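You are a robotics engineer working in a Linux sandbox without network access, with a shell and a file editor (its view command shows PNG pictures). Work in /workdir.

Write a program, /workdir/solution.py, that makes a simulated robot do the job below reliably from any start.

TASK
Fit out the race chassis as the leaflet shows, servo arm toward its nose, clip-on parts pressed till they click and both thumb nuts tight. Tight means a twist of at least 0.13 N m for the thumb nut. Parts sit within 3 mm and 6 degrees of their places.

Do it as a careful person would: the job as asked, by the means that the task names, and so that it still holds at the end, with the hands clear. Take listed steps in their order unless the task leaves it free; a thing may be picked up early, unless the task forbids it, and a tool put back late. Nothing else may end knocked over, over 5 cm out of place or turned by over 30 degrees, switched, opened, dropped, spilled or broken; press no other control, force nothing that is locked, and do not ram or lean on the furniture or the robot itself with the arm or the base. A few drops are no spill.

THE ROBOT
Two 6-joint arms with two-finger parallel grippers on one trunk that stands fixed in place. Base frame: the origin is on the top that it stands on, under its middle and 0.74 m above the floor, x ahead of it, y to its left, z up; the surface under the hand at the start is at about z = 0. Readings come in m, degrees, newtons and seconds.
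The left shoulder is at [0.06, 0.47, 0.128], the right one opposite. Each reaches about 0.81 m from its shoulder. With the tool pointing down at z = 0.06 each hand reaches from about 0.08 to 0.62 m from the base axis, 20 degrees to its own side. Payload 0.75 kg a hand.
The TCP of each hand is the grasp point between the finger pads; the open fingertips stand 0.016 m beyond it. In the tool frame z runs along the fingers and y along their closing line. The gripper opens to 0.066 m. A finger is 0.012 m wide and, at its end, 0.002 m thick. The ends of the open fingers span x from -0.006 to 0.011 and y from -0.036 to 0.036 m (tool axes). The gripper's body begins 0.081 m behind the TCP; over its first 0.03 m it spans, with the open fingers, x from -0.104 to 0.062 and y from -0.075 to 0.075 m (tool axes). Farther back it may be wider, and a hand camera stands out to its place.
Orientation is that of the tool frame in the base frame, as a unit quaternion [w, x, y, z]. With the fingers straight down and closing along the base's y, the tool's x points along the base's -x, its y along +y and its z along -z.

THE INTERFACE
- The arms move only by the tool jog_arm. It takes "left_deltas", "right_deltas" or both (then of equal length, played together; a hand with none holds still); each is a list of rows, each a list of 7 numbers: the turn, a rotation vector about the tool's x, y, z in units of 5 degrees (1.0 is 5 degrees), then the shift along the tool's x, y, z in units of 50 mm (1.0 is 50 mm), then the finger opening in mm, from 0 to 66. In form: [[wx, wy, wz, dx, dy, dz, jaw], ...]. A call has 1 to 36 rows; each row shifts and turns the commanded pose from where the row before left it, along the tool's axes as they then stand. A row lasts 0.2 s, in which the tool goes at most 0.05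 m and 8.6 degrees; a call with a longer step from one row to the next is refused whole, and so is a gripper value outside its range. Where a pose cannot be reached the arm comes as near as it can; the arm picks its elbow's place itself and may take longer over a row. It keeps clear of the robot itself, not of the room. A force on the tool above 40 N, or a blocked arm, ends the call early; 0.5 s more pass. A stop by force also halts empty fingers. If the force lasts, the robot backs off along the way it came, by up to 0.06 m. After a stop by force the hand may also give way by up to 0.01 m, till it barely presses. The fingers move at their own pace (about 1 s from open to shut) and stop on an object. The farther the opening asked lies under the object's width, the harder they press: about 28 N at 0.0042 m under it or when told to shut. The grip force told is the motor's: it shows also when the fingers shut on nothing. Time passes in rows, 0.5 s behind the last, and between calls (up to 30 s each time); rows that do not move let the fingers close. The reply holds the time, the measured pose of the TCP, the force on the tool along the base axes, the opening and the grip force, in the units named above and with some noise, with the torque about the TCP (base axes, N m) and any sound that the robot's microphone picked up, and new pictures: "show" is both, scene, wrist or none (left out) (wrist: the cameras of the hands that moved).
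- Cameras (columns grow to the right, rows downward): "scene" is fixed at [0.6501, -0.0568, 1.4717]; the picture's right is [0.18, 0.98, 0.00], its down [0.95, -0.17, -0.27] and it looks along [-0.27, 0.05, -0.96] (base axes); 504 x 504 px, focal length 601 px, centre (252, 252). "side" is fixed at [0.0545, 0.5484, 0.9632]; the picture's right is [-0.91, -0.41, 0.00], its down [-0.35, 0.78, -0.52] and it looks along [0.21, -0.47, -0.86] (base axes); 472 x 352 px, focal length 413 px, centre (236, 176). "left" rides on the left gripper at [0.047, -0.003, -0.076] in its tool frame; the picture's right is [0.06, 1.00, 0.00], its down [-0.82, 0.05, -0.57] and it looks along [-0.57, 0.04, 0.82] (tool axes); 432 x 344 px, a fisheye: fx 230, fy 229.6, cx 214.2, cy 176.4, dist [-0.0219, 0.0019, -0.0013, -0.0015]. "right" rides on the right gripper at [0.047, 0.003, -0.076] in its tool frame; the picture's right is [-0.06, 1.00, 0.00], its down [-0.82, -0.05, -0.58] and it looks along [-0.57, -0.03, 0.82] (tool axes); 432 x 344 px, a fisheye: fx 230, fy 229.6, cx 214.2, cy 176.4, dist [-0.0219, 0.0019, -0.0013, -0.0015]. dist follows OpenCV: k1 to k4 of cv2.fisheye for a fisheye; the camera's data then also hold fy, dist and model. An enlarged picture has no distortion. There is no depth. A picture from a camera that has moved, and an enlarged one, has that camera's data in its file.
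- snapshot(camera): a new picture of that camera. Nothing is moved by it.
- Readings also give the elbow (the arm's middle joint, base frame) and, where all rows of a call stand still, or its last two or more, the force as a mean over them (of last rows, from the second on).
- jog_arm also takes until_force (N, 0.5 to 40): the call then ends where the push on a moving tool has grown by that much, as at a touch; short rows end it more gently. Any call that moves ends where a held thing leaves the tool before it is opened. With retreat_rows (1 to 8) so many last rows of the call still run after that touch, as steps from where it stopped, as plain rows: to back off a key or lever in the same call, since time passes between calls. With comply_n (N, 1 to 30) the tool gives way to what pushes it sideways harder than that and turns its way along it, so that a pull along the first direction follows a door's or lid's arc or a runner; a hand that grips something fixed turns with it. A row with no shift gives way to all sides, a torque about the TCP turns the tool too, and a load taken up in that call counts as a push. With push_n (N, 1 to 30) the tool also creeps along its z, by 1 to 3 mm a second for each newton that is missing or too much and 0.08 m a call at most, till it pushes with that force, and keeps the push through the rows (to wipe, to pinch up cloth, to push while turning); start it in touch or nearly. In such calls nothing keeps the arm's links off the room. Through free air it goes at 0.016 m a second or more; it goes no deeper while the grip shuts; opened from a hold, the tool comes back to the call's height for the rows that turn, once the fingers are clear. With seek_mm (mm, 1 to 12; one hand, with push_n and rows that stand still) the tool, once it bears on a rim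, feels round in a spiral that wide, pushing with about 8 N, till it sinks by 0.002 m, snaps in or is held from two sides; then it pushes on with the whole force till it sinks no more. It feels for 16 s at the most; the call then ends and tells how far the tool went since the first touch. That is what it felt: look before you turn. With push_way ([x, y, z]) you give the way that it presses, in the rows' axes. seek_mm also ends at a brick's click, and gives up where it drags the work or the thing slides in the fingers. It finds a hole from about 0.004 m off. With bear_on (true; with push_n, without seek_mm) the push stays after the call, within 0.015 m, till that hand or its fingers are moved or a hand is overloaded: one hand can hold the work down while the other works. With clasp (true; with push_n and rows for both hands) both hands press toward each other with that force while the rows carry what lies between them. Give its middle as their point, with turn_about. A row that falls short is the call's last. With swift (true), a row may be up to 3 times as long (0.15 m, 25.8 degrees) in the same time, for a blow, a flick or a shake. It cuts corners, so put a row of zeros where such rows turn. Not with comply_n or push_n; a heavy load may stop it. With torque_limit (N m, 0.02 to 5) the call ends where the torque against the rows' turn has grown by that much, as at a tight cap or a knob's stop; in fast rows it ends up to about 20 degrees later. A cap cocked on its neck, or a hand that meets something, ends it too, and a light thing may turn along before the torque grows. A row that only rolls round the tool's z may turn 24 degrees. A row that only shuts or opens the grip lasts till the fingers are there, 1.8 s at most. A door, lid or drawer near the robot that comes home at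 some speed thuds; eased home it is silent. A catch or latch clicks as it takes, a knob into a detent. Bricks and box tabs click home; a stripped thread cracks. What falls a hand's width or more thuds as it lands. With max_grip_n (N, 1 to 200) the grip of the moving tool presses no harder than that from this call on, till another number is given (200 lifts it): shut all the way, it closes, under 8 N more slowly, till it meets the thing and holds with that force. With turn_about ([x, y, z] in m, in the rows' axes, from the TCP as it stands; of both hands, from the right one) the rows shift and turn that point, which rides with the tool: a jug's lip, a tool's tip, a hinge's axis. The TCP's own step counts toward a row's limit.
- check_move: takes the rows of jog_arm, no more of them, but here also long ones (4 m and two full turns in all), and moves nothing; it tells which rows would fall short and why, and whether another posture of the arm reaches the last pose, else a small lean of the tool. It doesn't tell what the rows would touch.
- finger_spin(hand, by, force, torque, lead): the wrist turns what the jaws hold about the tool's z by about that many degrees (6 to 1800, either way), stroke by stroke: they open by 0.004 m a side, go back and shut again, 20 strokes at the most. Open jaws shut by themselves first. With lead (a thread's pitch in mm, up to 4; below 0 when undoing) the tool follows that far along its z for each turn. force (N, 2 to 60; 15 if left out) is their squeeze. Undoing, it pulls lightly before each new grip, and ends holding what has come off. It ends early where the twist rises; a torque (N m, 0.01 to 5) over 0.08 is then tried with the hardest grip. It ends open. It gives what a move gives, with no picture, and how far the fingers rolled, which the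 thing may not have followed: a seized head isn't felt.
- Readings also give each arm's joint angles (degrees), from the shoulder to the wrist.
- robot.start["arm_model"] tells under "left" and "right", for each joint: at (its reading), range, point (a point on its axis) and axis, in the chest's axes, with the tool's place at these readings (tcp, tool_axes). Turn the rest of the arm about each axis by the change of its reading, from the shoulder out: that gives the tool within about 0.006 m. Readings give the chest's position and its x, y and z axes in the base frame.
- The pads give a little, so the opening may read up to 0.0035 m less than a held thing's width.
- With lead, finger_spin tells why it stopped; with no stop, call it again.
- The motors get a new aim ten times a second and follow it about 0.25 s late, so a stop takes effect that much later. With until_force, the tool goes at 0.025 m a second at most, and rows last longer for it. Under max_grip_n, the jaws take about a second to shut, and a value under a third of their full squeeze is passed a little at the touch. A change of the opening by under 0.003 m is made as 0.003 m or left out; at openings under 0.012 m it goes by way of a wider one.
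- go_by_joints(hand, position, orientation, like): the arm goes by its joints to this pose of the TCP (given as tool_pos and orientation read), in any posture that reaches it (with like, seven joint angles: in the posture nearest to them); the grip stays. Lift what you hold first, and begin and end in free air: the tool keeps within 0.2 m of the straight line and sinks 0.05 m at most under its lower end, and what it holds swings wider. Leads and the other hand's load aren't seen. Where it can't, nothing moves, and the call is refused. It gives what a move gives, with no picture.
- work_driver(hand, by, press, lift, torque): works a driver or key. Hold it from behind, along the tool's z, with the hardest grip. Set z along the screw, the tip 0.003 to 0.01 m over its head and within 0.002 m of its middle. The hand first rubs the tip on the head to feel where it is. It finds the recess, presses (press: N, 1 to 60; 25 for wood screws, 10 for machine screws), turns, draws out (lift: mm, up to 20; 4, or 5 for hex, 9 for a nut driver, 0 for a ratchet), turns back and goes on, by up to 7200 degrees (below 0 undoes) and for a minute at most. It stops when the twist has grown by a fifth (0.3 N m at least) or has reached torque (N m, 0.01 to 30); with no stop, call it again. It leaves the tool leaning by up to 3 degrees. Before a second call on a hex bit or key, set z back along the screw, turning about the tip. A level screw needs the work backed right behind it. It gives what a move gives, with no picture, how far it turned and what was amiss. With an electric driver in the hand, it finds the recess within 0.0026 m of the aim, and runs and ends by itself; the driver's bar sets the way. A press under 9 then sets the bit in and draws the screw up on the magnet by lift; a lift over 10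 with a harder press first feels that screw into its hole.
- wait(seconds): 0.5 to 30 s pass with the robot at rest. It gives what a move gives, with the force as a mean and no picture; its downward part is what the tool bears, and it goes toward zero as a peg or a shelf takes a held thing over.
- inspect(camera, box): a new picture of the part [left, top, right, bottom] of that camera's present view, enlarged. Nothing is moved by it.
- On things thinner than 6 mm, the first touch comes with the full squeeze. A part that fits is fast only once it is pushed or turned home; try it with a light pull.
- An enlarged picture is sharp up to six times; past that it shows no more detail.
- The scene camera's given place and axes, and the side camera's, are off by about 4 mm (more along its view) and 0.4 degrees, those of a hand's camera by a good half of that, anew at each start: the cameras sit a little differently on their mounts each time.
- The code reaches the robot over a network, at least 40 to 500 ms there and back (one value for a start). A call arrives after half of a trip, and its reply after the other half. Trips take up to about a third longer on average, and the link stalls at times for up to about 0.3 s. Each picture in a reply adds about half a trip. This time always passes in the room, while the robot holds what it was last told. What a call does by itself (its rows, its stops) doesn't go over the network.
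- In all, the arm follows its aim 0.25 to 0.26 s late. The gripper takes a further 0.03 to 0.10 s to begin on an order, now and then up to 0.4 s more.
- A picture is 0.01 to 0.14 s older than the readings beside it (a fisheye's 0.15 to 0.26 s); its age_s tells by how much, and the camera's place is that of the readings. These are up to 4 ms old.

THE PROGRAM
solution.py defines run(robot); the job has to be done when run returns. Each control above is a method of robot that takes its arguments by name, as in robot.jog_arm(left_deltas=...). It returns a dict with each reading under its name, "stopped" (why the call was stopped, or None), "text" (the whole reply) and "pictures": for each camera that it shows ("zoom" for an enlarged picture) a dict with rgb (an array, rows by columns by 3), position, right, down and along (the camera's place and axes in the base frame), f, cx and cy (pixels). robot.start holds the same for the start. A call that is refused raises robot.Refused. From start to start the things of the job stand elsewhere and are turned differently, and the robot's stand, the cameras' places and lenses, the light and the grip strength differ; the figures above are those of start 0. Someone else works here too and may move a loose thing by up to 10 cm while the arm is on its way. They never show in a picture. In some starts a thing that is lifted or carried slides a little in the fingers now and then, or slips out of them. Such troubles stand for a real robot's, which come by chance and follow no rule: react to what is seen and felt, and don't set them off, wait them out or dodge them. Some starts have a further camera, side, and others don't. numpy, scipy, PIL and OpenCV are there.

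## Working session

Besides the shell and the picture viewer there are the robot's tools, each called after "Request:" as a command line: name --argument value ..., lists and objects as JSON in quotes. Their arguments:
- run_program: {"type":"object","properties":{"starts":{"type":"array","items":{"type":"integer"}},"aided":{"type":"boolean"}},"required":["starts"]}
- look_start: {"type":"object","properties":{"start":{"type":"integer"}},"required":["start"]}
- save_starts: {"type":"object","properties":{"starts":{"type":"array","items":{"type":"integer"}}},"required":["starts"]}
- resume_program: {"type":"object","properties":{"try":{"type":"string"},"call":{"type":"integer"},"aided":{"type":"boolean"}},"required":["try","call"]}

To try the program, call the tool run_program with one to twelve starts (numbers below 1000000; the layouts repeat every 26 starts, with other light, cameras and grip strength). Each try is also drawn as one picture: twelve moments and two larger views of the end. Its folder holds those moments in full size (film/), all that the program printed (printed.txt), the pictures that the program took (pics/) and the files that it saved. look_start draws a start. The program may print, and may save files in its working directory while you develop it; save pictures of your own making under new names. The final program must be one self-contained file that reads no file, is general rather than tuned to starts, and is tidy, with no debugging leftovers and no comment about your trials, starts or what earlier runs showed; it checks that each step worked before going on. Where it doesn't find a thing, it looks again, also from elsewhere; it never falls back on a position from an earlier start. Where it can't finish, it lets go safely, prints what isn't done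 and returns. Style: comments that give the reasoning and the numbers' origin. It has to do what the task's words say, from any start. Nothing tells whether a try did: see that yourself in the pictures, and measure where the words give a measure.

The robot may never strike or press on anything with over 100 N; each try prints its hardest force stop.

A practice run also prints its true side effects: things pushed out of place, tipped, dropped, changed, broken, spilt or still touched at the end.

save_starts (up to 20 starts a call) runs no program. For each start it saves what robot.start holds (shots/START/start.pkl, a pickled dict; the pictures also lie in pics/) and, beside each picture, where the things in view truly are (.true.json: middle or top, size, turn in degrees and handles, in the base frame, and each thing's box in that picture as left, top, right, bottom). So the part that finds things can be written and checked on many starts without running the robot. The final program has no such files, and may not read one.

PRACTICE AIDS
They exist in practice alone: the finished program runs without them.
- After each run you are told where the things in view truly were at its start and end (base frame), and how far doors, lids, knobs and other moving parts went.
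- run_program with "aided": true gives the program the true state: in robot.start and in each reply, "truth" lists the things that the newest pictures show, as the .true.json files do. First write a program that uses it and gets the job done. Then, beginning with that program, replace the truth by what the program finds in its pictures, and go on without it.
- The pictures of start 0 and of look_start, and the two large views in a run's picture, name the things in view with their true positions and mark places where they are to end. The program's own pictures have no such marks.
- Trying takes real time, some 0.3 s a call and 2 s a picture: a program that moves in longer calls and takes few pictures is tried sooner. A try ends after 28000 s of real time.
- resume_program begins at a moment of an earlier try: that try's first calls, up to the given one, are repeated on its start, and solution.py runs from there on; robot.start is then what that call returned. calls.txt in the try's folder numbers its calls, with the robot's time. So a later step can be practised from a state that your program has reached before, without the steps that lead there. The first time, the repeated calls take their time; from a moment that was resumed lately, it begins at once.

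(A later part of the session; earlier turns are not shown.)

```bash
cd /workdir; wc -l src/*; cat src/k_job.py
```

```text
    74 src/a_geometry.py
   155 src/b_shapes.py
   185 src/c_models.py
   252 src/d_vision.py
   139 src/e_spotting.py
   334 src/f_arm.py
    45 src/g_calibration.py
   156 src/h_parts.py
   167 src/i_planning.py
   364 src/j_bench.py
   486 src/k_job.py
  2357 total
# ----------------------------------------------------------------------------
# The job
# ----------------------------------------------------------------------------

# The wrist turns from -STROKE to STROKE with a nut, which is one call; the fingers pass the
# nut at this opening.
STROKE, NUT_OPENING = 145.0, 27.0
# A nut is tight from 0.13 N m on, and the pads slip on it at about 0.2 N m.
TWIST = 0.15
# The pads' friction holds a push of this share of the squeeze.
HOLDING = 0.56
# A firm squeeze would shoot a part away if a frail grip lost it.
FRAIL_SQUEEZE = 8
# Where a part catches, further tries go this far aside (tool axes); the camera judges x worst.
ASIDES = [(0, 0), (0.9, 0), (-0.9, 0), (0, 1), (0, -1), (1.7, 0), (-1.7, 0)]


class Load:
    """A part between the fingers, and its pose T in the tool's frame."""

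    def __init__(self, arm, part, T, width, frail):
        self.arm, self.part, self.width, self.frail = arm, part, width, frail
        self.T = self.expected = T

    @property
    def is_held(self):
        return self.arm.width > max(self.width - 7, 0.6)

    def thing(self):
        return self.part.shape, self.arm.tool @ self.T

    def fit_to(self, picture, others):
        """Fits the part to a picture whose camera is posed in the tool's frame.

        One picture tells the distance badly, so the pose that is expected from the pick counts
        for much, unless the part has clearly slid along the pads or turned between them.
        """
        shape = self.part.shape
        best = steady = fit(shape, self.expected, [picture], 12, (1.2, 2, 1.5, 0.6, 0.7, 0.6), others)
        poses = [nudge(self.T, np.r_[0, pitch, 0, 0, 0, 0], PAD) @ turn(Z * spin)
                 for pitch in steps(24, min(8, 130 / shape.radius)) for spin in self.part.spins]
        found = search(shape, poses, grid(steps(10, 1), [0], steps(13, 1)), [picture], 0.6, others, keep=3)
        for T in [self.T] + [T for _, T in found]:
            slid = fit(shape, T, [picture], 12, (1.2, 5, 1.2, 3, 0.7, 3), others)
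            if slid.support > max(steady.support + 0.04, best.support):
                best, self.expected = slid, slid.T
        self.T = best.T
        return best


def misfit(part, T, seat):
    """How far a part is off its seat: sideways and upward (mm), and its turn (degrees)."""
    error = gap(inv(seat) @ T, pose(), part.shape.middle)
    # Any turn about its own axis is right for what is round.
    counts = {'nut': (1, 1, 0), 'motor': (0, 1, 1)}.get(part.name, 1)
    return length(error[3:5]), error[5], length(error[:3] * counts)


def has_entered(part, T, seat):
    """Whether a part is past what it could catch on, so that a push would take it home."""
    sideways, upward, turned = misfit(part, T, seat)
    return sideways < 4 and turned < 8 and -5 < upward - part.rest < 0.6 * (part.entry - part.rest)


class Job(Bench):
    def __init__(self, robot):
        super().__init__(robot)
        self.load, self.doubts, self.troubles = None, [], (Trouble, Stopped, robot.Refused)

    # Planning

    def route_of(self, part):
        """Parts are laid aside between the pole and the jig, where both hands reach the table."""
        x, others = (self.chassis[0, 3] - 132 + 55) / 2, self.objects(part)[1:] + self.boards
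        spots = [(x, 0), (x + 10, 100), (x + 10, -100), (x + 25, 200), (x + 25, -200)]
        free = [spot for spot in spots if all(
            shape.distance(apply(inv(T), [(*spot, 6)]))[0] > part.shape.radius + 8 for shape, T in others)]
        return Route(self.arms, part, self.obstacles(part), self.chassis, free or spots)

    def plan(self, route, failed):
        """The next move of a part; failed: the grasps that have gone wrong."""
        part = route.part
        # Heights are seen to 2 mm only, but the part shows where the ground under it is.
        ground = clearance(apply(part.T, part.shape.corners), [(TABLE, pose())] + self.boards)
        source = Station(part, part.T, self.obstacles(part, ground if abs(ground) < 4 else 0))
        dislikes = sum(3.0 * (np.linalg.norm(part.grasps[:, :3, :3] - part.grasps[k, :3, :3], axis=(1, 2)) < 0.5)
                       for k in failed)
        move = route.first_move(source, dislikes)
        if move.arm is None:
            raise Trouble('there is no way to take it')
        self.note('plan', part.name, move.arm.name, 'stage %.0f' % tilt_of(move.target.T) if move.target.seat is None else 'seat', move.cost, 'lean', part.leans[move.grasp], 'pad', apply(part.grasps[move.grasp], PAD), 'w', part.widths[move.grasp], 'ground', ground, 'tilts', 180 - tilt_of(move.source.tools[move.grasp]), 180 - tilt_of(move.target.tools[move.grasp]))  # DEBUG
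        return move

    # Taking

    def check_place(self, arm, part):
        """Looks once more from just before the grasp, where the camera errs as the fingers do."""
        shape, point = part.shape, apply(part.T, part.shape.middle)
        picture = arm.zoom(point, 2 * shape.radius + 30)
        others = self.near(point, part) + [fingers_of(arm)]
        found = search(shape, [part.T], grid(steps(7, 0.7), steps(7, 0.7), [0]), [picture], 0.6, others)
        seen = max((fit(shape, T, [picture], 12, (1.5, 1.5, 1.5, 2, 2, 0.8), others)
                    for T in [part.T, found[0][1]]), key=lambda f: f.support)
        self.note('hover', seen.support, gap(seen.T, part.T, shape.middle))  # DEBUG
        self.show([picture], shape, seen.T)  # DEBUG
        if seen.support < part.clear:
            raise Trouble("it isn't where it was")
        part.is_at(seen.T)

    def look_in_hand(self):
        load = self.load
        arm, part = load.arm, load.part
        if not load.is_held:
            raise Trouble('it has slipped out')
        point = apply(arm.tool @ load.T, part.shape.middle)
        picture = arm.zoom(point, 2 * part.shape.radius + 22)
        picture.frame = arm.mount
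        others = [(shape, inv(arm.tool) @ T) for shape, T in self.near(point, part) + [fingers_of(arm)]]
        before, expected = load.T, load.expected  # DEBUG
        seen = load.fit_to(picture, others)
        self.note('in hand', seen.support, gap(seen.T, before, part.shape.middle), 'SLID' if load.expected is not expected else '', round(arm.width, 1))  # DEBUG
        self.show([picture], part.shape, seen.T, others)  # DEBUG
        self.keep('hand', part.name, before, expected, picture, arm.width, seen.T)  # DEBUG
        if seen.support < 0.7 * part.clear:
            raise Trouble("it isn't seen between the fingers")

    def way_out(self):
        """How far the load has to be drawn aside from under something, before it can go up."""
        load = self.load
        points = np.r_[apply(load.T, load.part.shape.point[::3]), hand_points(load.width)]
        points, things = apply(load.arm.tool, points), self.objects(load.part)
        least = min(clearance(points, things), 0) - 1

        def is_free(start, end):
            way = np.linspace(start, end, math.ceil(length(end - start) / 2.5) + 1)
            return all(clearance(points + step, things) > least for step in way)

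        for distance in range(0, 91, 15):
            for heading in HEADINGS[:1 + 11 * (distance > 0)]:
                aside = heading[:3, 0] * distance + 4 * Z
                if is_free(4 * Z, aside) and is_free(aside, aside + 100 * Z):
                    # The margin makes up for the 1 mm that was allowed for.
                    return heading[:3, 0] * (distance + 6) * (distance > 0)
        return np.zeros(3)

    def pick(self, part, move):
        arm, grasp, width = self.use(move.arm), part.grasps[move.grasp], part.widths[move.grasp]
        arm.travel(arm.raised(part.T @ grasp @ shift(z=-BACK_OFF), 0), OPEN)
        self.check_place(arm, part)
        tool = part.T @ grasp
        # The aim is put right while the fingertips are still 3 mm short of the part.
        depth = apply(inv(tool) @ part.T, part.shape.corners)[:, 2].min() - TIP[2]
        over = tool @ shift(z=max(depth - 3, -20))
        arm.glide(over, pace=8, jaw=move.source.known[arm, move.grasp][1])
        arm.settle(over, within=1)
        arm.glide(tool @ shift(z=-1), pace=4, free=False)
        arm.settle(tool, tries=3)
        self.note('at grasp', gap(arm.tool, tool, TIP))  # DEBUG
        if length(gap(arm.tool, tool, TIP)[3:]) > 3.5:
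            raise Trouble("the fingers don't get round it")
        frail = part.frail[move.grasp]
        if frail:
            room = apply(tool, hand_points(arm.jaw))[:, 2].min() - apply(part.T, part.shape.corners)[:, 2].min()
            arm.press(shift(z=-room - 0.5) @ tool, 1.5, TIP)
            self.note('grounded', room, gap(arm.tool, tool, TIP))  # DEBUG
        arm.ease()
        reached = arm.tool
        arm.set_jaw(0, FRAIL_SQUEEZE if frail else 200)
        self.note('width', arm.width, width, arm.reply[arm.name + '_grip_force'])  # DEBUG
        if not max(width - 4.5, 0.6) < arm.width < width + 4:
            raise Trouble('the fingers missed it')
        # The pads square the part up; only its place along them and its lean stay as they were.
        off = gap(inv(reached) @ part.T, inv(grasp), apply(grasp, PAD))
        self.load = Load(arm, part, nudge(inv(grasp), off * (0, 1, 0, 1, 0, 1), PAD), width, frail)
        part.T = None
        aside = self.way_out()
        if aside.any():
            self.note('way out', aside)  # DEBUG
            arm.lift(4)
            arm.glide(shift(*aside) @ arm.tool, pace=4, free=False)
        arm.lift(30)
        self.look_in_hand()

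    # Leaving

    def carrying_height(self, T):
        """A frail grip may well lose its load, so that goes as low as the things round it allow."""
        load = self.load
        points = np.r_[apply(load.T, load.part.shape.corners), hand_points(load.width)]
        for height in (45, 75, 110) if load.frail else ():
            if all(clearance(apply(load.arm.place(q), points), self.obstacles(load.part)) > 8
                   for q in load.arm.sweep(T, height)):
                return height
        return TRAVEL_HEIGHT

    def carry(self, route, target):
        """Takes the load to just above a station; to another one, if it slides too far for that."""
        load = self.load
        for _ in range(4):
            target, before = route.destination(load, target), load.T
            height = 15 if target.seat is None else load.part.entry + 10
            tool = load.arm.raised(shift(z=height) @ target.T @ inv(load.T), 0)
            load.arm.travel(tool, height=self.carrying_height(tool))
            self.look_in_hand()
            if load.part.shape.apart(load.T, before) < 2.5 or route.destination(load, target) is target:
                break
        return target

    def let_go(self, play):
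        load, self.load = self.load, None
        load.part.T, load.part.seen_by = load.arm.tool @ load.T, set()
        load.arm.ease(bearing=True)
        load.arm.set_jaw(load.width + play)
        load.arm.lift(30)

    def set_down(self, station):
        load, T = self.load, station.T
        arm, held = load.arm, load.T
        arm.glide(shift(z=5) @ T @ inv(held), pace=4)
        arm.settle(shift(z=4) @ T @ inv(held), held[:3, 3], within=1.5, tries=2)
        arm.press(shift(z=-1) @ T @ inv(held), 0.5 if load.frail else 3, held[:3, 3])
        self.note('set down', gap(arm.tool @ held, T))  # DEBUG
        self.let_go(14)
        load.part.T = station.rests

    @property
    def clicked(self):
        """A clip snaps as it takes, and pops if it is pulled off again."""
        return self.sounds[-1:] == ['snap']

    def hover(self, seat, aside):
        """Brings the load to just above its seat, judging both afresh as it comes down."""
        load = self.load
        arm, part = load.arm, load.part
        for height in (part.entry + 5, part.entry + 1.5):
            if height < part.entry + 2:
                self.look_in_hand()
            self.look_at_chassis(arm, part, [load.thing()])
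            tool = self.chassis @ seat @ shift(z=height) @ inv(load.T) @ shift(*aside)
            arm.glide(tool, pace=3)
            arm.settle(tool, load.T[:3, 3])
            self.note('over seat', gap(arm.tool @ load.T, self.chassis @ seat))  # DEBUG

    def insert(self, seat):
        """Lowers the load onto its seat and presses it in; lifts it and tries anew if it catches."""
        load = self.load
        arm, part = load.arm, load.part
        for aside in ASIDES:
            if not self.clicked:
                self.hover(seat, aside)
            tool = self.chassis @ seat @ shift(z=part.rest) @ inv(load.T) @ shift(*aside)
            for force in part.forces:
                # Going on where the part slides in the fingers would only set them on its host.
                if force < HOLDING * arm.squeeze and arm.tool[2, 3] > tool[2, 3] - 1.5:
                    arm.press(tool, force, load.T[:3, 3])
                    self.note('pressed', force, gap(arm.tool @ load.T, self.chassis @ seat), np.array(arm.reply[arm.name + '_contact_force']), self.sounds)  # DEBUG
                if self.clicked:
                    return
            arm.ease(bearing=True)
            self.look_in_hand()
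            self.look_at_chassis(arm, part, [load.thing()])
            self.note('seated', *misfit(part, arm.tool @ load.T, self.chassis @ seat))  # DEBUG
            if self.clicked or has_entered(part, arm.tool @ load.T, self.chassis @ seat):
                return
            arm.lift(part.entry + 8 - misfit(part, arm.tool @ load.T, self.chassis @ seat)[1])
            self.look_in_hand()
        raise Trouble("it doesn't go onto its seat")

    def press_home(self, part, seat):
        """Presses a clip from above with shut fingers, harder than a grip can; with either hand."""
        rise, overs = part.entry + 4, {}
        top = apply(self.chassis @ seat, (0, 0, part.shape.corners[:, 2].max() + rise))
        for arm in self.arms:
            # The fingertips lie along the chassis, across the heat sink's fins.
            with contextlib.suppress(Stopped):
                overs[arm] = arm.raised(shift(*top) @ upright(90 * arm.side) @ shift(*-TIP), 0, TIP, elbow=52)
        for arm in sorted(overs, key=lambda arm: -tilt_of(overs[arm]) - 6 * (arm is self.active)):
            if self.clicked or tilt_of(overs[arm]) < 155:
                return
            self.use(arm).travel(overs[arm], 0)
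            arm.settle(overs[arm], within=1)
            for force in (6, 12, 17, 21, 25):
                if not self.clicked:
                    arm.press(shift(z=-rise) @ overs[arm], force, TIP)
                    self.note('top press', arm.name, force, gap(arm.tool, shift(z=-rise) @ overs[arm], TIP), np.array(arm.reply[arm.name + '_contact_force']), self.sounds)  # DEBUG
            arm.ease()
            arm.lift(30)
            arm.set_jaw(40)

    def sits(self, part, seat):
        """Whether a part that was let go sits as it should; in doubt it is seen from more sides.

        Part and chassis are seen from the same posture, so that the arm's errors drop out.
        """
        arm, shape, part.T = self.active, part.shape, self.chassis @ seat
        point = apply(part.T, shape.middle)
        for heading in (None, -45, 45):
            if heading is None or self.face(arm, point, 150 + shape.radius, 32, heading):
                self.look_at_chassis(arm, part)
                picture = arm.zoom(point, 2 * shape.radius + 24)
                others = self.near(point, part) + [fingers_of(arm)]
                seen = fit(shape, self.chassis @ seat, [picture], 12, (2, 2, 2, 1.5, 1.5, 1.2), others)
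                sideways, upward, turned = misfit(part, seen.T, self.chassis @ seat)
                self.note('sits', seen.support, sideways, upward, turned)  # DEBUG
                self.show([picture], shape, seen.T, others)  # DEBUG
                if seen.support > part.clear + 0.05 and math.hypot(sideways, upward) < 2.5 and turned < 5:
                    return True
        if not self.look_on_seat(arm, part):
            raise Trouble("it isn't seen on its seat")
        return False

    # The nuts

    def look_at_nut(self, arm, part):
        """The nut's pose on its stud; it is upright there, at any height and spin."""
        stud = self.chassis @ part.seats[0]
        picture = arm.zoom(apply(stud, (0, 0, 8)), 48)
        others = [fingers_of(arm)]
        found = search(part.shape, [stud @ turn(Z * spin) for spin in part.spins],
                       grid(steps(4, 0.7), steps(4, 0.7), np.arange(-1, 8, 0.7)), [picture], 0.35, others)
        seen = fit(part.shape, found[0][1], [picture], 8, (0.3, 0.3, 5, 2, 2, 3), others)
        self.note('nut', seen.support, gap(seen.T, stud))  # DEBUG
        self.show([picture], part.shape, seen.T, others)  # DEBUG
        self.keep('nut', stud, picture, arm.tool, arm.width)  # DEBUG
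        if seen.support < 0.8 * part.clear:
            part.T, part.seat = self.place_of(part), None
            raise Trouble("it isn't on its stud")
        return seen.T

    def grip_nut(self, arm, part):
        """The grip is centred anew for each stroke, or it would drag the chassis along."""
        nut = self.look_at_nut(arm, part)
        tool = arm.standing(apply(nut, (0, 0, 4.5)), -STROKE)
        if arm.tool[2, 3] > tool[2, 3] + 8:
            arm.settle(shift(z=11) @ tool, within=1)
            arm.glide(tool, pace=4, free=False)
        arm.settle(tool, tries=4)
        arm.ease()
        arm.set_jaw(0)
        if abs(arm.width - 18) > 3:
            raise Trouble('the fingers missed it')
        if misfit(part, nut, self.chassis @ part.seat)[1] > part.rest - 0.8:
            # The thread takes a nut only under a light push.
            arm.press(arm.tool, 1.5, TIP)

    def stroke(self, arm):
        """Turns the nut till its twist stops the wrist; returns after how many degrees, if it did."""
        start, stopped_at = arm.tool, None
        try:
            arm.roll(STROKE, torque_limit=TWIST)
        except Stopped as stop:
            if 'torque' not in str(stop):
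                raise
            stopped_at = arm.joints[5] * arm.side + STROKE
        self.note('stroke', stopped_at, gap(arm.tool, start, TIP)[3:], arm.width, arm.reply[arm.name + '_ft_torque'][2])  # DEBUG
        if length(gap(arm.tool, start, TIP)[3:5]) > 3.5 and stopped_at is None:
            raise Trouble('the fingers rolled off it')
        arm.ease()
        arm.set_jaw(NUT_OPENING)
        arm.roll(-STROKE)
        return stopped_at

    def tighten(self, part):
        """Runs a nut down: six turns of 0.8 mm take eight strokes.

        It is tight once the twist stops a stroke right at its start, for the second time.
        """
        stud = apply(self.chassis, part.seat[:3, 3])
        arm = self.use(max(self.arms, key=lambda arm: tilt_of(arm.standing(stud + 10 * Z, 0))
                           + 0.5 * (arm is self.active)))
        arm.travel(arm.standing(stud + 30 * Z, -STROKE), NUT_OPENING)
        self.look_at_chassis(arm, part)
        stops = []
        for _ in range(18):
            self.grip_nut(arm, part)
            stopped_at = self.stroke(arm)
            stops = [] if stopped_at is None else stops + [stopped_at]
            if len(stops) > 1 and stopped_at < 35:
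                return arm.lift(20)
        raise Trouble("it doesn't get tight")

    # One part after the other

    def make_sure_of(self, part, seat):
        """Finishes with a part that lies on its seat. One that stays loose is taken and put on anew."""
        if part.clips and not self.clicked:
            self.press_home(part, seat)
        sits, silent = part.name == 'nut' or self.sits(part, seat), part.clips and not self.clicked
        part.silent_tries += silent
        if sits and not silent:
            part.seat = seat
        elif sits and part.silent_tries > 2 or self.clicked:
            part.seat = seat
            self.doubts.append(f'the {part.name} ' + ('gave no click' if silent else 'clicked, but looks askew'))

    def recover(self, part):
        """Frees the hand: a part that is still held is laid on the table, not dropped."""
        arm, load = self.active, self.load
        if load is not None and load.is_held and not self.clicked:
            with contextlib.suppress(*self.troubles):
                route = self.route_of(part)
                self.set_down(self.carry(route, route.destination(load)))
        if self.load is not None:
            part.T, part.dropped = arm.tool @ load.T, True
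        if part.T is not None:
            part.last_seen = apply(part.T, part.shape.middle)
        self.load = part.T = None
        with contextlib.suppress(*self.troubles):
            arm.ease(bearing=True)
            arm.set_jaw(max(arm.jaw, arm.width + 8))
            arm.lift(30)

    def move_on(self, part, failed):
        """Takes a loose part one leg further; failed collects the grasps that go wrong."""
        if part.T is None:
            self.look_for(part)
            for seat in part.seats:
                if has_entered(part, part.T, self.chassis @ seat):
                    return self.make_sure_of(part, seat)
        route = self.route_of(part)
        move = self.plan(route, failed)
        if move.arm not in part.seen_by:
            seen_by, point = part.seen_by, apply(part.T, part.shape.middle)
            aloft = apply(part.T, part.shape.corners)[:, 2].min() > 8
            if not self.identify(move.arm, point, [part], 12, aloft):
                raise Trouble("it isn't where it was")
            part.seen_by |= seen_by
            return
        self.sounds.clear()
        failed.append(move.grasp)
        self.pick(part, move)
        failed.pop()
        target = self.carry(route, move.target)
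        if target.seat is None:
            return self.set_down(target)
        self.insert(target.seat)
        self.let_go(6)
        self.make_sure_of(part, target.seat)

    def fit_part(self, part):
        failed = []
        self.sounds.clear()
        self.surveyed = []
        for _ in range(20):
            try:
                self.surveyed = self.surveyed or self.survey()
                if part.seat is None:
                    self.move_on(part, failed)
                if part.seat is not None:
                    if part.name == 'nut':
                        self.tighten(part)
                    return
            except self.troubles as trouble:
                print(f'{part.name}: {trouble}; trying again')
                self.recover(part)
        raise GivenUp(f"the {part.name} won't go on")

    def get_ready(self):
        for _ in range(3):
            try:
                self.calibrate()
                return self.take_stock()
            except self.troubles as trouble:
                print(f'{trouble}; trying again')
        raise GivenUp("the bench can't be made out")

    def do(self):
        left = list(self.parts)
        try:
            self.get_ready()
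            while left:
                self.fit_part(left[0])
                left.pop(0)
        except Exception as reason:
            # Whatever has gone wrong, the hand still lets go and clears away.
            import traceback; traceback.print_exc()  # DEBUG
            self.doubts.append(f"{reason}; not fitted: {', '.join(part.name for part in left)}")
            if self.load is not None:
                self.recover(self.load.part)
        with contextlib.suppress(*self.troubles):
            self.park(self.active)
        print('Not done: ' + '; '.join(self.doubts) if self.doubts else 'The chassis is fitted out.')


def run(robot):
    Job(robot).do()
```

```bash
cd /workdir; cat src/j_bench.py src/h_parts.py
```

```text
# ----------------------------------------------------------------------------
# The bench: finding out where everything is. That is done with the hand cameras; the fixed
# ones are too far off to show the small parts well, and only tell where something has fallen.
# ----------------------------------------------------------------------------

class Trouble(Exception):
    """A step didn't work, and has to be tried anew."""


class GivenUp(Exception):
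    """The job can't be finished."""


def obstacle(*solids):
    return Shape([prism(outline, low, high, 'any', axis, edges='') for outline, low, high, axis in solids])


TABLE = obstacle((rect(2000, 2000), -50, 0, 2))
POLE = obstacle((disc(110), 0, 45, 2), (rect(60, 60), 0, 900, 2))
ARM_FOOT = obstacle((disc(220), 0, 45, 2), (disc(160), 45, 220, 2))
# From the chassis: the leaflet on its stand behind the jig (a wedge that keeps the hand's
# body off it), the wiring chart at the far left, and the back wall.
FURNITURE = obstacle(([(205, 45), (275, 280), (370, 45)], -235, 270, 1),
                     (rect(230, 320, at=(225, 750)), 0, 270, 2), (rect(100, 2000, at=(460, 0)), 0, 900, 2))
BOARDS = [Shape([box(x, y, 0, 6, 'brass', edges='high')], 4) for x, y in [(270, 160), (320, 176)]]

# Middles of the pictures that cover the boards, and then the bench round them, from the chassis.
NEAR_TILES = [(x, y * side) for side in (1, -1) for x, y in [(-55, 260), (125, 260), (125, 420), (-55, 420)]]
FAR_TILES = [(x, y * side) for side in (-1, 1) for x, y in
             [(170, 520), (20, 520), (-120, 520), (240, 350), (-190, 270), (-200, 90), (200, 90)]]


@functools.cache
def fingers(jaw):
    return Shape(finger_pieces(jaw))


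def fingers_of(arm):
    return fingers(round(arm.width)), arm.tool


def unlikeliness(spot, part):
    """How badly a patch's size suits a part. A patch that is cut off may be any amount too small."""
    if spot.colour != part.colour:
        return np.inf
    excess = math.log(spot.area / part.area)
    misfit = abs(excess) if spot.whole else 0.7 + max(excess, -0.3 * excess)
    # Labels and shadows also pass for grey, so the coloured parts are settled first.
    return misfit + 0.3 * (spot.colour == 'grey')


class Bench:
    def __init__(self, robot):
        self.robot, self.sounds = robot, []
        self.arms = [Arm(robot, 'left', self.sounds), Arm(robot, 'right', self.sounds)]
        self.frame, self.chassis = Shape(chassis_pieces(), 3), None
        self.parts, self.boards, self.active = kit(), [], self.arms[1]
        self.outlooks, self.surveyed = {}, []

    def note(self, *words):  # DEBUG
        pass  # DEBUG
    show = keep = note  # DEBUG

    # What is known

    def place_of(self, part):
        return part.T if part.seat is None else self.chassis @ part.seat

    def objects(self, but=None):
        """The chassis and the parts, each as a shape with its pose."""
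        return [(self.frame, self.chassis)] + [(p.shape, self.place_of(p)) for p in self.parts
                                               if p is not but and self.place_of(p) is not None]

    def near(self, point, but=None):
        return [(shape, T) for shape, T in self.objects(but)
                if length(apply(T, shape.middle) - point) < 130 + shape.radius]

    def obstacles(self, but=None, ground=0.0):
        """All that a hand must keep off; ground lifts the table and the boards."""
        return ([(shape, shift(z=ground) @ T) for shape, T in [(TABLE, pose())] + self.boards]
                + [(POLE, pose()), (FURNITURE, shift(*self.chassis[:2, 3]))]
                + [(ARM_FOOT, shift(*arm.shoulder[:2])) for arm in self.arms] + self.objects(but))

    def missing(self):
        return [part for part in self.parts if self.place_of(part) is None]

    # Getting a view

    def use(self, arm):
        """Only one arm at a time is out over the bench."""
        if self.active is not arm:
            self.park(self.active)
        self.active = arm
        return arm

    @staticmethod
    def park(arm):
        arm.travel(shift(210, -450 * arm.side, 250) @ upright(0), jaw=OPEN)

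    def arm_for(self, point):
        return min(self.arms, key=lambda arm: length(point - arm.shoulder))

    def face(self, arm, point, distance, slant, heading):
        """Brings the camera to bear on a point from this heading (0: from the shoulder), or near it."""
        things, bearing = self.obstacles(), math.degrees(math.atan2(*(point - arm.shoulder)[1::-1]))
        for off, more in sorted(grid(steps(160, 20), steps(30, 10)), key=lambda c: abs(c[0]) + 2.5 * abs(c[1])):
            T = arm.viewpoint(point, distance, bearing + heading + off, slant + more)
            hand = apply(T, hand_points(OPEN))
            # Parts that aren't found yet stand 50 mm high at the most.
            if arm.solve(T) is not None and hand[:, 2].min() > 58 and clearance(hand, things) > 9:
                # A short way beyond the chassis' ends needs no detour upward.
                stay_low = (length(gap(T, arm.tool)[3:]) < 200
                            and min(abs(U[1, 3] - self.chassis[1, 3]) for U in (T, arm.tool)) > 250)
                self.use(arm).travel(T, OPEN, min(TRAVEL_HEIGHT, T[2, 3]) if stay_low else TRAVEL_HEIGHT)
                return True
        return False

    def pictures_of(self, arm, point, size, distance, slant, headings):
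        return [arm.zoom(point, size) for heading in headings if self.face(arm, point, distance, slant, heading)]

    # The chassis and the boards

    def find_chassis(self, arm):
        """Looks over the middle of the bench, and from elsewhere if the chassis isn't there."""
        for y, yaw, slant in [(0, 55, 40), (0, 30, 30), (-120, 55, 40), (120, 55, 40)]:
            point = np.array([340, y, CHASSIS_HEIGHT])
            T = arm.viewpoint(point, 400, yaw * arm.side, slant)
            if arm.solve(T) is None:
                continue
            arm.travel(T, OPEN)
            picture = arm.zoom(point, 600)
            yaws = range(0, 360, 5) if self.chassis is None else turn_of(self.chassis)[2] + steps(10, 5)
            found = search(self.frame, [shift(*point) @ turn(Z * a) for a in yaws],
                           grid(steps(100, 4), steps(160, 4), [0]), [picture.overhead(point, 760, 1.25)],
                           2.5, stride=3)
            seen = max((fit(self.frame, T, [picture], 12, (3, 3, 3, 10, 10, 10)) for _, T in found),
                       key=lambda f: f.support)
            self.note('overview', arm.name, seen.support, seen.T[:3, 3])  # DEBUG
            if seen.support > 0.5:
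                return picture, seen
        raise Trouble("the chassis can't be found")

    def calibrate(self):
        """Looks at the chassis from all round with both hands, and fits the arms to what they see."""
        sightings = []

        def add(arm, picture, seen):
            sightings.append((arm, arm.reading, inv(picture.frame) @ seen.T, seen.information))
            self.chassis = calibrate(self.arms, seen.T if self.chassis is None else self.chassis,
                                     self.frame.middle, sightings)

        for arm in self.arms:
            add(arm, *self.find_chassis(self.use(arm)))
            own = -arm.side
            for k, (yaw, slant, distance, y) in enumerate(CALIBRATION_VIEWS):
                points = [self.chassis[:3, 3] + (-inward / 3, (y + inward) * own, 10) for inward in range(0, 161, 20)]
                for point in points:
                    T = arm.viewpoint(point, distance, yaw * own, slant)
                    if arm.solve(T) is not None:
                        arm.travel(T)
                        picture = arm.zoom(point, 260)
                        guess = slide(self.frame, self.chassis, picture, point, 75 if k < 3 else 30)
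                        seen = fit(self.frame, guess, [picture], 14, (3, 3, 3, 10, 10, 10))
                        self.note('cal', arm.name, seen.support)  # DEBUG
                        if seen.support > 0.5:
                            add(arm, picture, seen)
                        break

    def find_board(self, arm):
        """The board on this arm's side of the chassis, if there is one."""
        point = np.r_[self.chassis[:2, 3] + (10, -315 * arm.side), 6]
        for heading in (0, 50, -50):
            for picture in self.pictures_of(arm, point, 460, 400, 20, [heading]):
                plan, fits = picture.overhead(point, 640, 1.25), []
                for board in BOARDS:
                    poses = [shift(*point[:2]) @ turn(Z * a) for a in steps(30, 2.5)]
                    for _, T in search(board, poses, grid(steps(90, 3), steps(90, 3), [0]), [plan], 2.5, keep=2):
                        fits.append((fit(board, T, [picture], 10, (0.5, 0.5, 5, 9, 9, 1), [fingers_of(arm)]), board))
                seen, board = max(fits, key=lambda f: weight_of(f[0]))
                self.note('board', seen.support, BOARDS.index(board), gap(seen.T, shift(*point[:2])))  # DEBUG
                self.show([picture], board, seen.T)  # DEBUG
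                if seen.support > 0.45:
                    return [(board, shift(*seen.T[:2, 3]) @ turn(Z * turn_of(seen.T)[2]))]
        return []

    def look_at_chassis(self, arm, part, also_hiding=()):
        """Renews the chassis' pose, as this camera sees it from where it is now."""
        seat = apply(self.chassis, part.seats[0][:3, 3])
        point = seat + unit((arm.eye[:3, 3] - seat) * (1, 1, 0)) * 15
        picture = arm.zoom(point, 190)
        others = [fingers_of(arm), *also_hiding] + self.near(seat)[1:]
        seen = fit(self.frame, self.chassis, [picture], 9, (0.25, 0.25, 0.5, 1.5, 1.5, 1), others)
        if seen.support < 0.55:
            # The chassis has some play on its jig, and the jig lies loose.
            poses = [self.chassis @ turn(Z * a) for a in steps(5, 1)]
            for _, T in search(self.frame, poses, grid(steps(14, 1), steps(14, 1), [0]), [picture], 0.9, others):
                again = fit(self.frame, T, [picture], 9, (0.25, 0.25, 1.5, 3, 3, 1), others)
                seen = again if again.support > seen.support + 0.05 else seen
        self.note('chassis', seen.support, round(seen.count), gap(seen.T, self.chassis, part.seats[0][:3, 3]))  # DEBUG
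        self.show([picture], self.frame, seen.T, others)  # DEBUG
        self.keep('chassis', part.name, self.chassis, picture)  # DEBUG
        self.chassis = seen.T
        return picture

    # The parts

    def spots_at(self, place):
        """The patches in one picture of 270 mm round a place on the bench."""
        point = np.r_[place[:2], 15]
        arm, spots = self.arm_for(point), []
        for picture in self.pictures_of(arm, point, 270, 320, 20, [0]):
            spots += spots_in(picture, silhouette(picture, [(self.frame, self.chassis), fingers_of(arm)], 4), 15)
            self.show([picture], None, None)  # DEBUG
            self.keep('tile', picture, arm.tool, self.chassis)  # DEBUG
        return spots

    def in_range(self, point):
        """Whether a point lies on the bench's bare top; other things, and a green mat, lie beyond."""
        x, y = point[:2] - self.chassis[:2, 3]
        return point[0] > -20 and x < 330 and -600 < y < 540

    def explains(self, spot):
        """Whether a patch belongs to a part that is found already."""
        eye = spot.picture.frame[:3, 3]
        behind = spot.picture.on_level(spot.picture.project(spot.place), -5)
        return any(shape.hides(apply(inv(T), eye), apply(inv(T), [behind]), grow=2)[0]
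                   for shape, T in self.objects()[1:])

    def identify(self, arm, point, parts, reach, aloft=False):
        """Takes a close look at a point, and notes which of these parts lies there, and how."""
        radius = max(part.shape.radius for part in parts)

        def look(headings):
            return self.pictures_of(arm, point, 2 * (radius + reach) + 20, 150 + radius, 32, headings)

        pictures = look((-45, 45))
        if not pictures:
            return None
        others, fits = self.near(point, parts[0]), []
        # Most parts lie flat, so that is tried for all of them before anything else.
        for stages, part in itertools.product((slice(1), slice(1, None)), parts):
            fits += [(seen, part) for seen in recognise(part, pictures, point, reach, others, aloft, stages)]
            seen, part = max(fits, key=lambda f: weight_of(f[0]))
            if seen.support > part.clear + 0.15:
                break
        self.note('identify', [p.name for p in parts], part.name, seen.support, apply(seen.T, part.shape.middle), tilt_of(seen.T))  # DEBUG
        self.keep('identify', [p.name for p in parts], point, reach, pictures, part.name, seen.T)  # DEBUG
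        if seen.support < part.clear:
            self.show(pictures, part.shape, seen.T)  # DEBUG
            return None
        seen, in_doubt = which_way(part, seen.T, pictures, others)
        if in_doubt:
            pictures += look((135, -135))
            seen, _ = which_way(part, seen.T, pictures, others)
        self.note('   way', seen.support, in_doubt, tilt_of(seen.T), turn_of(seen.T)[2])  # DEBUG
        self.show(pictures, part.shape, seen.T)  # DEBUG
        part.is_at(seen.T)
        part.seen_by = {arm}
        return part

    def search_at(self, places, patience):
        """Looks over these places, and then closely at the patches that may be missing parts."""
        spots = [spot for place in places for spot in self.spots_at(place)]
        centres, tried = [place[:2] for place in places], []
        while spots and self.missing():
            def rank(spot):
                return (min(unlikeliness(spot, part) for part in self.missing())
                        + 0.25 * (self.arm_for(spot.place) is not self.active))

            spot = min(spots, key=rank)
            if rank(spot) > patience:
                return
            spots.remove(spot)
            if not self.in_range(spot.place) or self.explains(spot) or any(
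                    length(spot.place - place) < 15 for place in tried):
                continue
            if not spot.whole and min(length(spot.place[:2] - centre) for centre in centres) > 60:
                centres.append(spot.place[:2])
                spots += self.spots_at(spot.place) if len(centres) < len(places) + 6 else []
                continue
            kinds = {part.name: part for part in self.missing()[::-1]}.values()
            parts = sorted((part for part in kinds if unlikeliness(spot, part) < rank(spot) + 0.7),
                           key=lambda part: unlikeliness(spot, part))
            # The less of a part a patch covers, the farther it may lie from its middle.
            reach = 9 + parts[0].shape.radius * (0.25 + max(0.0, 0.8 - spot.area / parts[0].area))
            self.note('spot', spot.colour, spot.place, round(spot.area), spot.whole, rank(spot))  # DEBUG
            if not self.identify(self.arm_for(spot.place), spot.place, parts, reach):
                tried.append(spot.place)

    def take_stock(self):
        middle = self.chassis[:2, 3]
        self.boards = [board for arm in self.arms[::-1] for board in self.find_board(arm)]
        self.search_at([middle + tile for tile in NEAR_TILES], 1.6)

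    def look_on_seat(self, arm, part):
        point = apply(self.chassis @ part.seats[0], part.shape.middle + Z * part.entry / 2)
        if self.face(arm, point, 150 + part.shape.radius, 32, 0):
            self.look_at_chassis(arm, part)
        return self.identify(arm, point, [part], 12, aloft=True)

    def survey(self):
        """The fixed cameras' pictures of the chassis and its jig, with both hands out of the way."""
        self.park(self.active)
        corners, pictures = apply(self.chassis, grid((-160, 160), (-250, 220), (-28, 70))), []
        for name, data in self.robot.start['pictures'].items():
            if name in ('scene', 'side'):
                whole = Picture(data, camera_pose(data))
                pixels = np.clip(whole.project(corners), 0, whole.size).astype(int)
                box = self.outlooks.setdefault(name, np.r_[pixels.min(0), pixels.max(0)].tolist())
                if min(box[2] - box[0], box[3] - box[1]) > 40:
                    data = self.robot.inspect(camera=name, box=box)['pictures']['zoom']
                    pictures.append(Picture(data, camera_pose(data)))
        return pictures

    def resting_places(self, part, picture, pixel):
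        """Points on a line of sight, 20 mm apart or more; first those at which a part is borne."""
        points = np.array([picture.on_level(pixel, height) for height in range(125, 4, -3)])
        sunk = points - Z * np.ptp(part.shape.corners, axis=0).min() / 2
        things, places = [(TABLE, pose())] + self.boards + self.objects(part), []
        gaps = np.array([clearance(point[None], things) for point in sunk])
        for point in points[np.argsort(np.maximum(np.abs(gaps), 2), kind='stable')]:
            if all(length(point - place) > 20 for place in places):
                places.append(point)
        return places[:3]

    def look_on_chassis(self, part):
        """Looks closely at what has changed on the chassis and its jig since the part was taken."""
        clues = []
        for before, after in zip(self.surveyed, self.survey()):
            # The chassis shows how far off the camera's told place is.
            guess = slide(self.frame, self.chassis, before, self.chassis[:3, 3], 21)
            seen = fit(self.frame, guess, [before], 8, (0.5, 0.5, 1, 5, 5, 2), self.objects()[1:])
            after.frame = self.chassis @ inv(seen.T) @ before.frame
            grain = length(after.frame[:3, 3] - self.chassis[:3, 3]) / after.f
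            self.keep('survey', part.name, before, after, self.chassis)  # DEBUG
            for weight, pixel in changes(before, after):
                places = self.resting_places(part, after, pixel)
                clues += [(weight * grain ** 2 * 0.4 ** rank, place) for rank, place in enumerate(places)]
        tried = []
        for weight, place in sorted(clues, key=lambda clue: -clue[0]):
            if part.T is None and len(tried) < 5 and all(length(place - other) > 12 for other in tried):
                tried.append(place)
                self.note('clue', round(weight), place)  # DEBUG
                self.identify(self.arm_for(place), place, [part], 10 + part.shape.radius / 3, aloft=True)

    def look_for(self, part):
        """Searches where a part was last seen, then round there, then all over the bench."""
        middle, rounds = self.chassis[:2, 3], []
        if part.last_seen is not None:
            last = part.last_seen[:2]
            if length(part.last_seen - apply(self.chassis @ part.seats[0], part.shape.middle)) < 20:
                self.look_on_seat(self.active, part)
            rounds = [[last], list(last + grid((-90, 90), (-90, 90))), list(middle + NEAR_TILES)]
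        if part.T is None and part.dropped:
            self.look_on_chassis(part)
        for places in rounds + [[middle + tile] for tile in FAR_TILES] + [list(middle + NEAR_TILES)]:
            if part.T is None:
                self.search_at(places, 1.6)
        if part.T is None and not part.dropped:
            # It may have fallen unnoticed, or have been laid on the jig.
            part.dropped = True
            self.look_for(part)
        if part.T is None:
            raise GivenUp(f"the {part.name} can't be found")
# ----------------------------------------------------------------------------
# The parts, their seats, and the ways to hold them
# ----------------------------------------------------------------------------

# The point between the pads, 3 mm behind the fingertips, about which a grasp leans.
PAD = np.array([0, 0, 13.0])
CUBE_TURNS = sorted((pose(R.round()) for R in Rotation.create_group('O').as_matrix()),
                    key=lambda T: (-T[2, 2], -T[0, 0]))


def grips(headings, width, heights, at=(0, 0), dislike=0.0, frail=False):
    """Places for the pads, best first. At heading 0 the fingers close along the part's y.

    frail: the fingertips have to go right down to the table, and catch a mere point.
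    """
    return [(shift(*at, z) @ upright(heading + flip), width, dislike + 0.4 * rank, frail)
            for heading in headings for flip in (0, 180) for rank, z in enumerate(heights)]


def by_faces(height):
    """The pads on top and underside: this gets a part that lies on its side out of a tight spot."""
    return [(shift(z=height / 2) @ upright(heading) @ turn(X * roll), height, 2, False)
            for heading in (0, 180) for roll in (90, -90)]


def tipped(degrees, ways, repeats):
    """Attitudes tipped in so many ways, less those that a part's symmetry makes alike."""
    return [turn(apply(turn(Z * 360 * k / ways), X) * degrees) for k in range(max(1, ways // repeats))]


class Part:
    """One part of the kit, and what is known of its whereabouts.

    patch: its colour, and the area (mm2) that it covers as seen from above.
    seat, turns: its place on the chassis, and how often it fits there in a full turn.
    entry: how far above its seat it is clear of what guides it.
    repeats: how often it looks the same in a full turn, if that differs from turns.
    clear: the share of its edges that must be found for it to count as seen.
    """

    def __init__(self, name, pieces, patch, seat, turns, entry, holds,
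                 clips=False, repeats=None, clear=0.5):
        self.name, self.shape, self.entry, self.clips = name, Shape(pieces), entry, clips
        (self.colour, self.area), self.clear, self.repeats = patch, clear, repeats or turns
        self.seats = [shift(*seat) @ turn(Z * 360 * k / turns) for k in range(turns)]
        self.T, self.seat, self.last_seen, self.seen_by = None, None, None, set()
        self.dropped, self.silent_tries = False, 0
        # The clips click at 4 to 18 N. A nut's thread takes it 5 mm above its seat.
        # The wing would turn between the pads under more than a touch.
        self.forces = (2, 6, 10, 14, 18) if clips else {'nut': (2,), 'wing': (2, 4)}.get(name, (2, 7))
        self.rest = 5 if name == 'nut' else 0

        # Flat, leaning on a board's edge, and on its side; each with its step for the search.
        self.sides = tipped(90, 4, self.repeats)
        self.attitudes = [([pose()], 2.5), (tipped(20, 8, self.repeats), 4), (self.sides, 4)]
        # After a fall it may lie any way.
        self.tumbled = [(tipped(180, 1, 1), 2.5)] + [(tipped(degrees, 8, self.repeats), 4)
                                                     for degrees in (45, 160, 68, 135, 112)]
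        if name == 'nut':
            self.attitudes.insert(2, self.tumbled.pop(1))
        if name == 'motor':
            self.attitudes = self.attitudes[:1]
            self.tumbled = [([turn(Y * degrees), turn(Y * -degrees)], 3) for degrees in (20, 45, 90, 68)]
        # The turns that leave its bounding box nearly as it is, less those that change nothing.
        size, middle = np.ptp(self.shape.corners, axis=0), shift(*self.shape.middle)
        alike = [turn(X * 90 * k) for k in range(4)] if name == 'motor' else [
            turn(Z * 90 * k) for k in range(4) if k * self.repeats % 4 == 0]
        twins = []
        for T in CUBE_TURNS:
            if (length(np.abs(apply(T, size)) - size) < 5
                    and not any(np.allclose(T, twin @ same) for twin in twins for same in alike)):
                twins.append(T)
        self.twins = [middle @ T @ inv(middle) for T in twins]
        # What is round may spin between the pads.
        self.spins = {'servo arm': steps(16, 8), 'nut': steps(9, 4.5)}.get(name, [0])

        leans = [(*hold, lean) for hold in holds for lean in range(-150, 151, 5)]
        self.grasps = np.array([T @ turn(Y * lean) @ shift(*-PAD) for T, *_, lean in leans])
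        self.widths, self.dislikes, self.frail, self.leans = np.array([hold[1:] for hold in leans]).T
        self._fits = {}

    def is_at(self, T):
        """Notes the part's pose. The motor's roll about its axis can't be seen, and counts as none."""
        if self.name == 'motor':
            T = T @ shift(z=18) @ turn(X * math.degrees(math.atan2(-T[2, 1], T[2, 2]))) @ shift(z=-18)
        self.T = T

    def fits_fingers(self, k):
        """Whether the hand meets the part with its fingertips alone in this grasp."""
        if k not in self._fits:
            points = apply(self.grasps[k], hand_points(self.widths[k] + 2))
            self._fits[k] = self.shape.distance(points).min() > 0.3
        return self._fits[k]


def kit():
    """The parts in the leaflet's order."""
    # On its side the servo arm rests on its lever, which slopes by 12 degrees to a point 3 mm up.
    along_lever = [hold for s in (1, -1) for hold in grips([12 * s], 31.5, [9], (-1.8 * s, 7.6), 2, True)]
    by_ribs = [hold for x in (44.5, -44.5, 75.5, -75.5) for hold in grips([90], 3, [19], (x, -22), abs(x) / 12)]
    nuts = [Part('nut', nut_pieces(), ('green', 300), (x, 0, 28.2), 6, 12,
                 grips(range(0, 180, 15), 18.6, [7, 9]) + by_faces(13), repeats=16, clear=0.36)
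            for x in (-60, 60)]
    return [
        Part('speed controller', controller_pieces(), ('grey', 2300), (29, 68, 0), 2, 6,
             grips([0], 40, [12, 16]) + grips([90], 37, [12, 16])),
        Part('receiver', receiver_pieces(), ('green', 820), (-29, 68, 0), 1, 6,
             grips([0], 34, [11.5]) + grips([90], 24, [11.5])),
        Part('servo', servo_pieces(), ('grey', 1750), (0, 112, 0), 1, 12,
             grips([0], 20, [21, 27, 32]) + grips([90], 40, [17], dislike=3)),
        Part('fan', fan_pieces(), ('grey', 1350), (29, 68, 18.6), 4, 3,
             grips([0, 90], 30, [8, 9.5]) + grips([0, 90], 30, [6], dislike=2), clips=True),
        Part('cover', cover_pieces(), ('blue', 2100), (-29, 68, 0.5), 2, 17,
             grips([0], 47.7, [11, 15]) + grips([90], 37.7, [11, 15]), clips=True),
        Part('servo arm', servo_arm_pieces(), ('red', 380), (10, 112, 39.2), 1, 5,
             grips([90, 75, 105], 16, [6.5, 9]) + along_lever + by_faces(13.1), clips=True, clear=0.47),
        Part('motor', motor_pieces(), ('grey', 3000), (0, -61.85, 0), 1, 12, grips([0], 36, [17.5, 20])),
        Part('heat sink', heat_sink_pieces(), ('purple', 1500), (0, -61.85, 11), 2, 22,
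             grips([0], 44, [19, 25]) + grips([90], 28, [25], dislike=3), clips=True),
        Part('battery', battery_pieces(), ('red', 4800), (0, 0, 0), 1, 8,
             grips([0], 47, [16, 19, 21.5]) + by_faces(24.8)),
        Part('brace', brace_pieces(), ('grey', 4000), (0, 0, 24.8), 2, 15.5,
             grips([0], 13.5, [9.5, 11.5]) + grips([90], 43.2, [9.5], dislike=3)),
        *nuts,
        Part('wing', wing_pieces(), ('yellow', 8500), (0, -175.8, 58.6), 1, 12,
             grips([0], 2.6, [18], (0, -39.3)) + by_ribs),
        Part('clamp', clamp_pieces(), ('blue', 880), (0, -175.8, 61.5), 2, 10,
             grips([90], 52, [7, 10]) + grips([0], 16, [8], dislike=3) + by_faces(14), clips=True),
    ]


@functools.cache
def hand_points(jaw):
    """Points on the fingers and on the gripper's body (the task's figures), in the tool frame."""
    points = []
    for finger in finger_pieces(jaw):
        low, high = finger.corners[:4], finger.corners[4:]
        for t in np.linspace(0, 1, 9 if low[0, 2] > 0 else 3):
            corners = low + t * (high - low)
            points += [corners, (corners + np.roll(corners, 1, 0)) / 2]
    points.append([(x, y * (jaw / 2 + 0.6), 16) for x in (-6, 6) for y in (-1, 1)])
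    points.append([(x, y, z) for x in (-104, -60, -20, 20, 62) for y in (-75, -38, 0, 38, 75)
                   for z in (-81, -111)])
    points.append([(x, y, -64) for x in (35, 62) for y in (-15, 15)])
    return np.concatenate(points)


def clearance(points, things):
    """The least distance of points from things: pairs of shape and pose."""
    least = 99.0
    for shape, T in things:
        local = apply(inv(T), points)
        local = local[np.linalg.norm(local - shape.middle, axis=1) < shape.radius + 10]
        if len(local):
            least = min(least, shape.distance(local).min())
    return least
```

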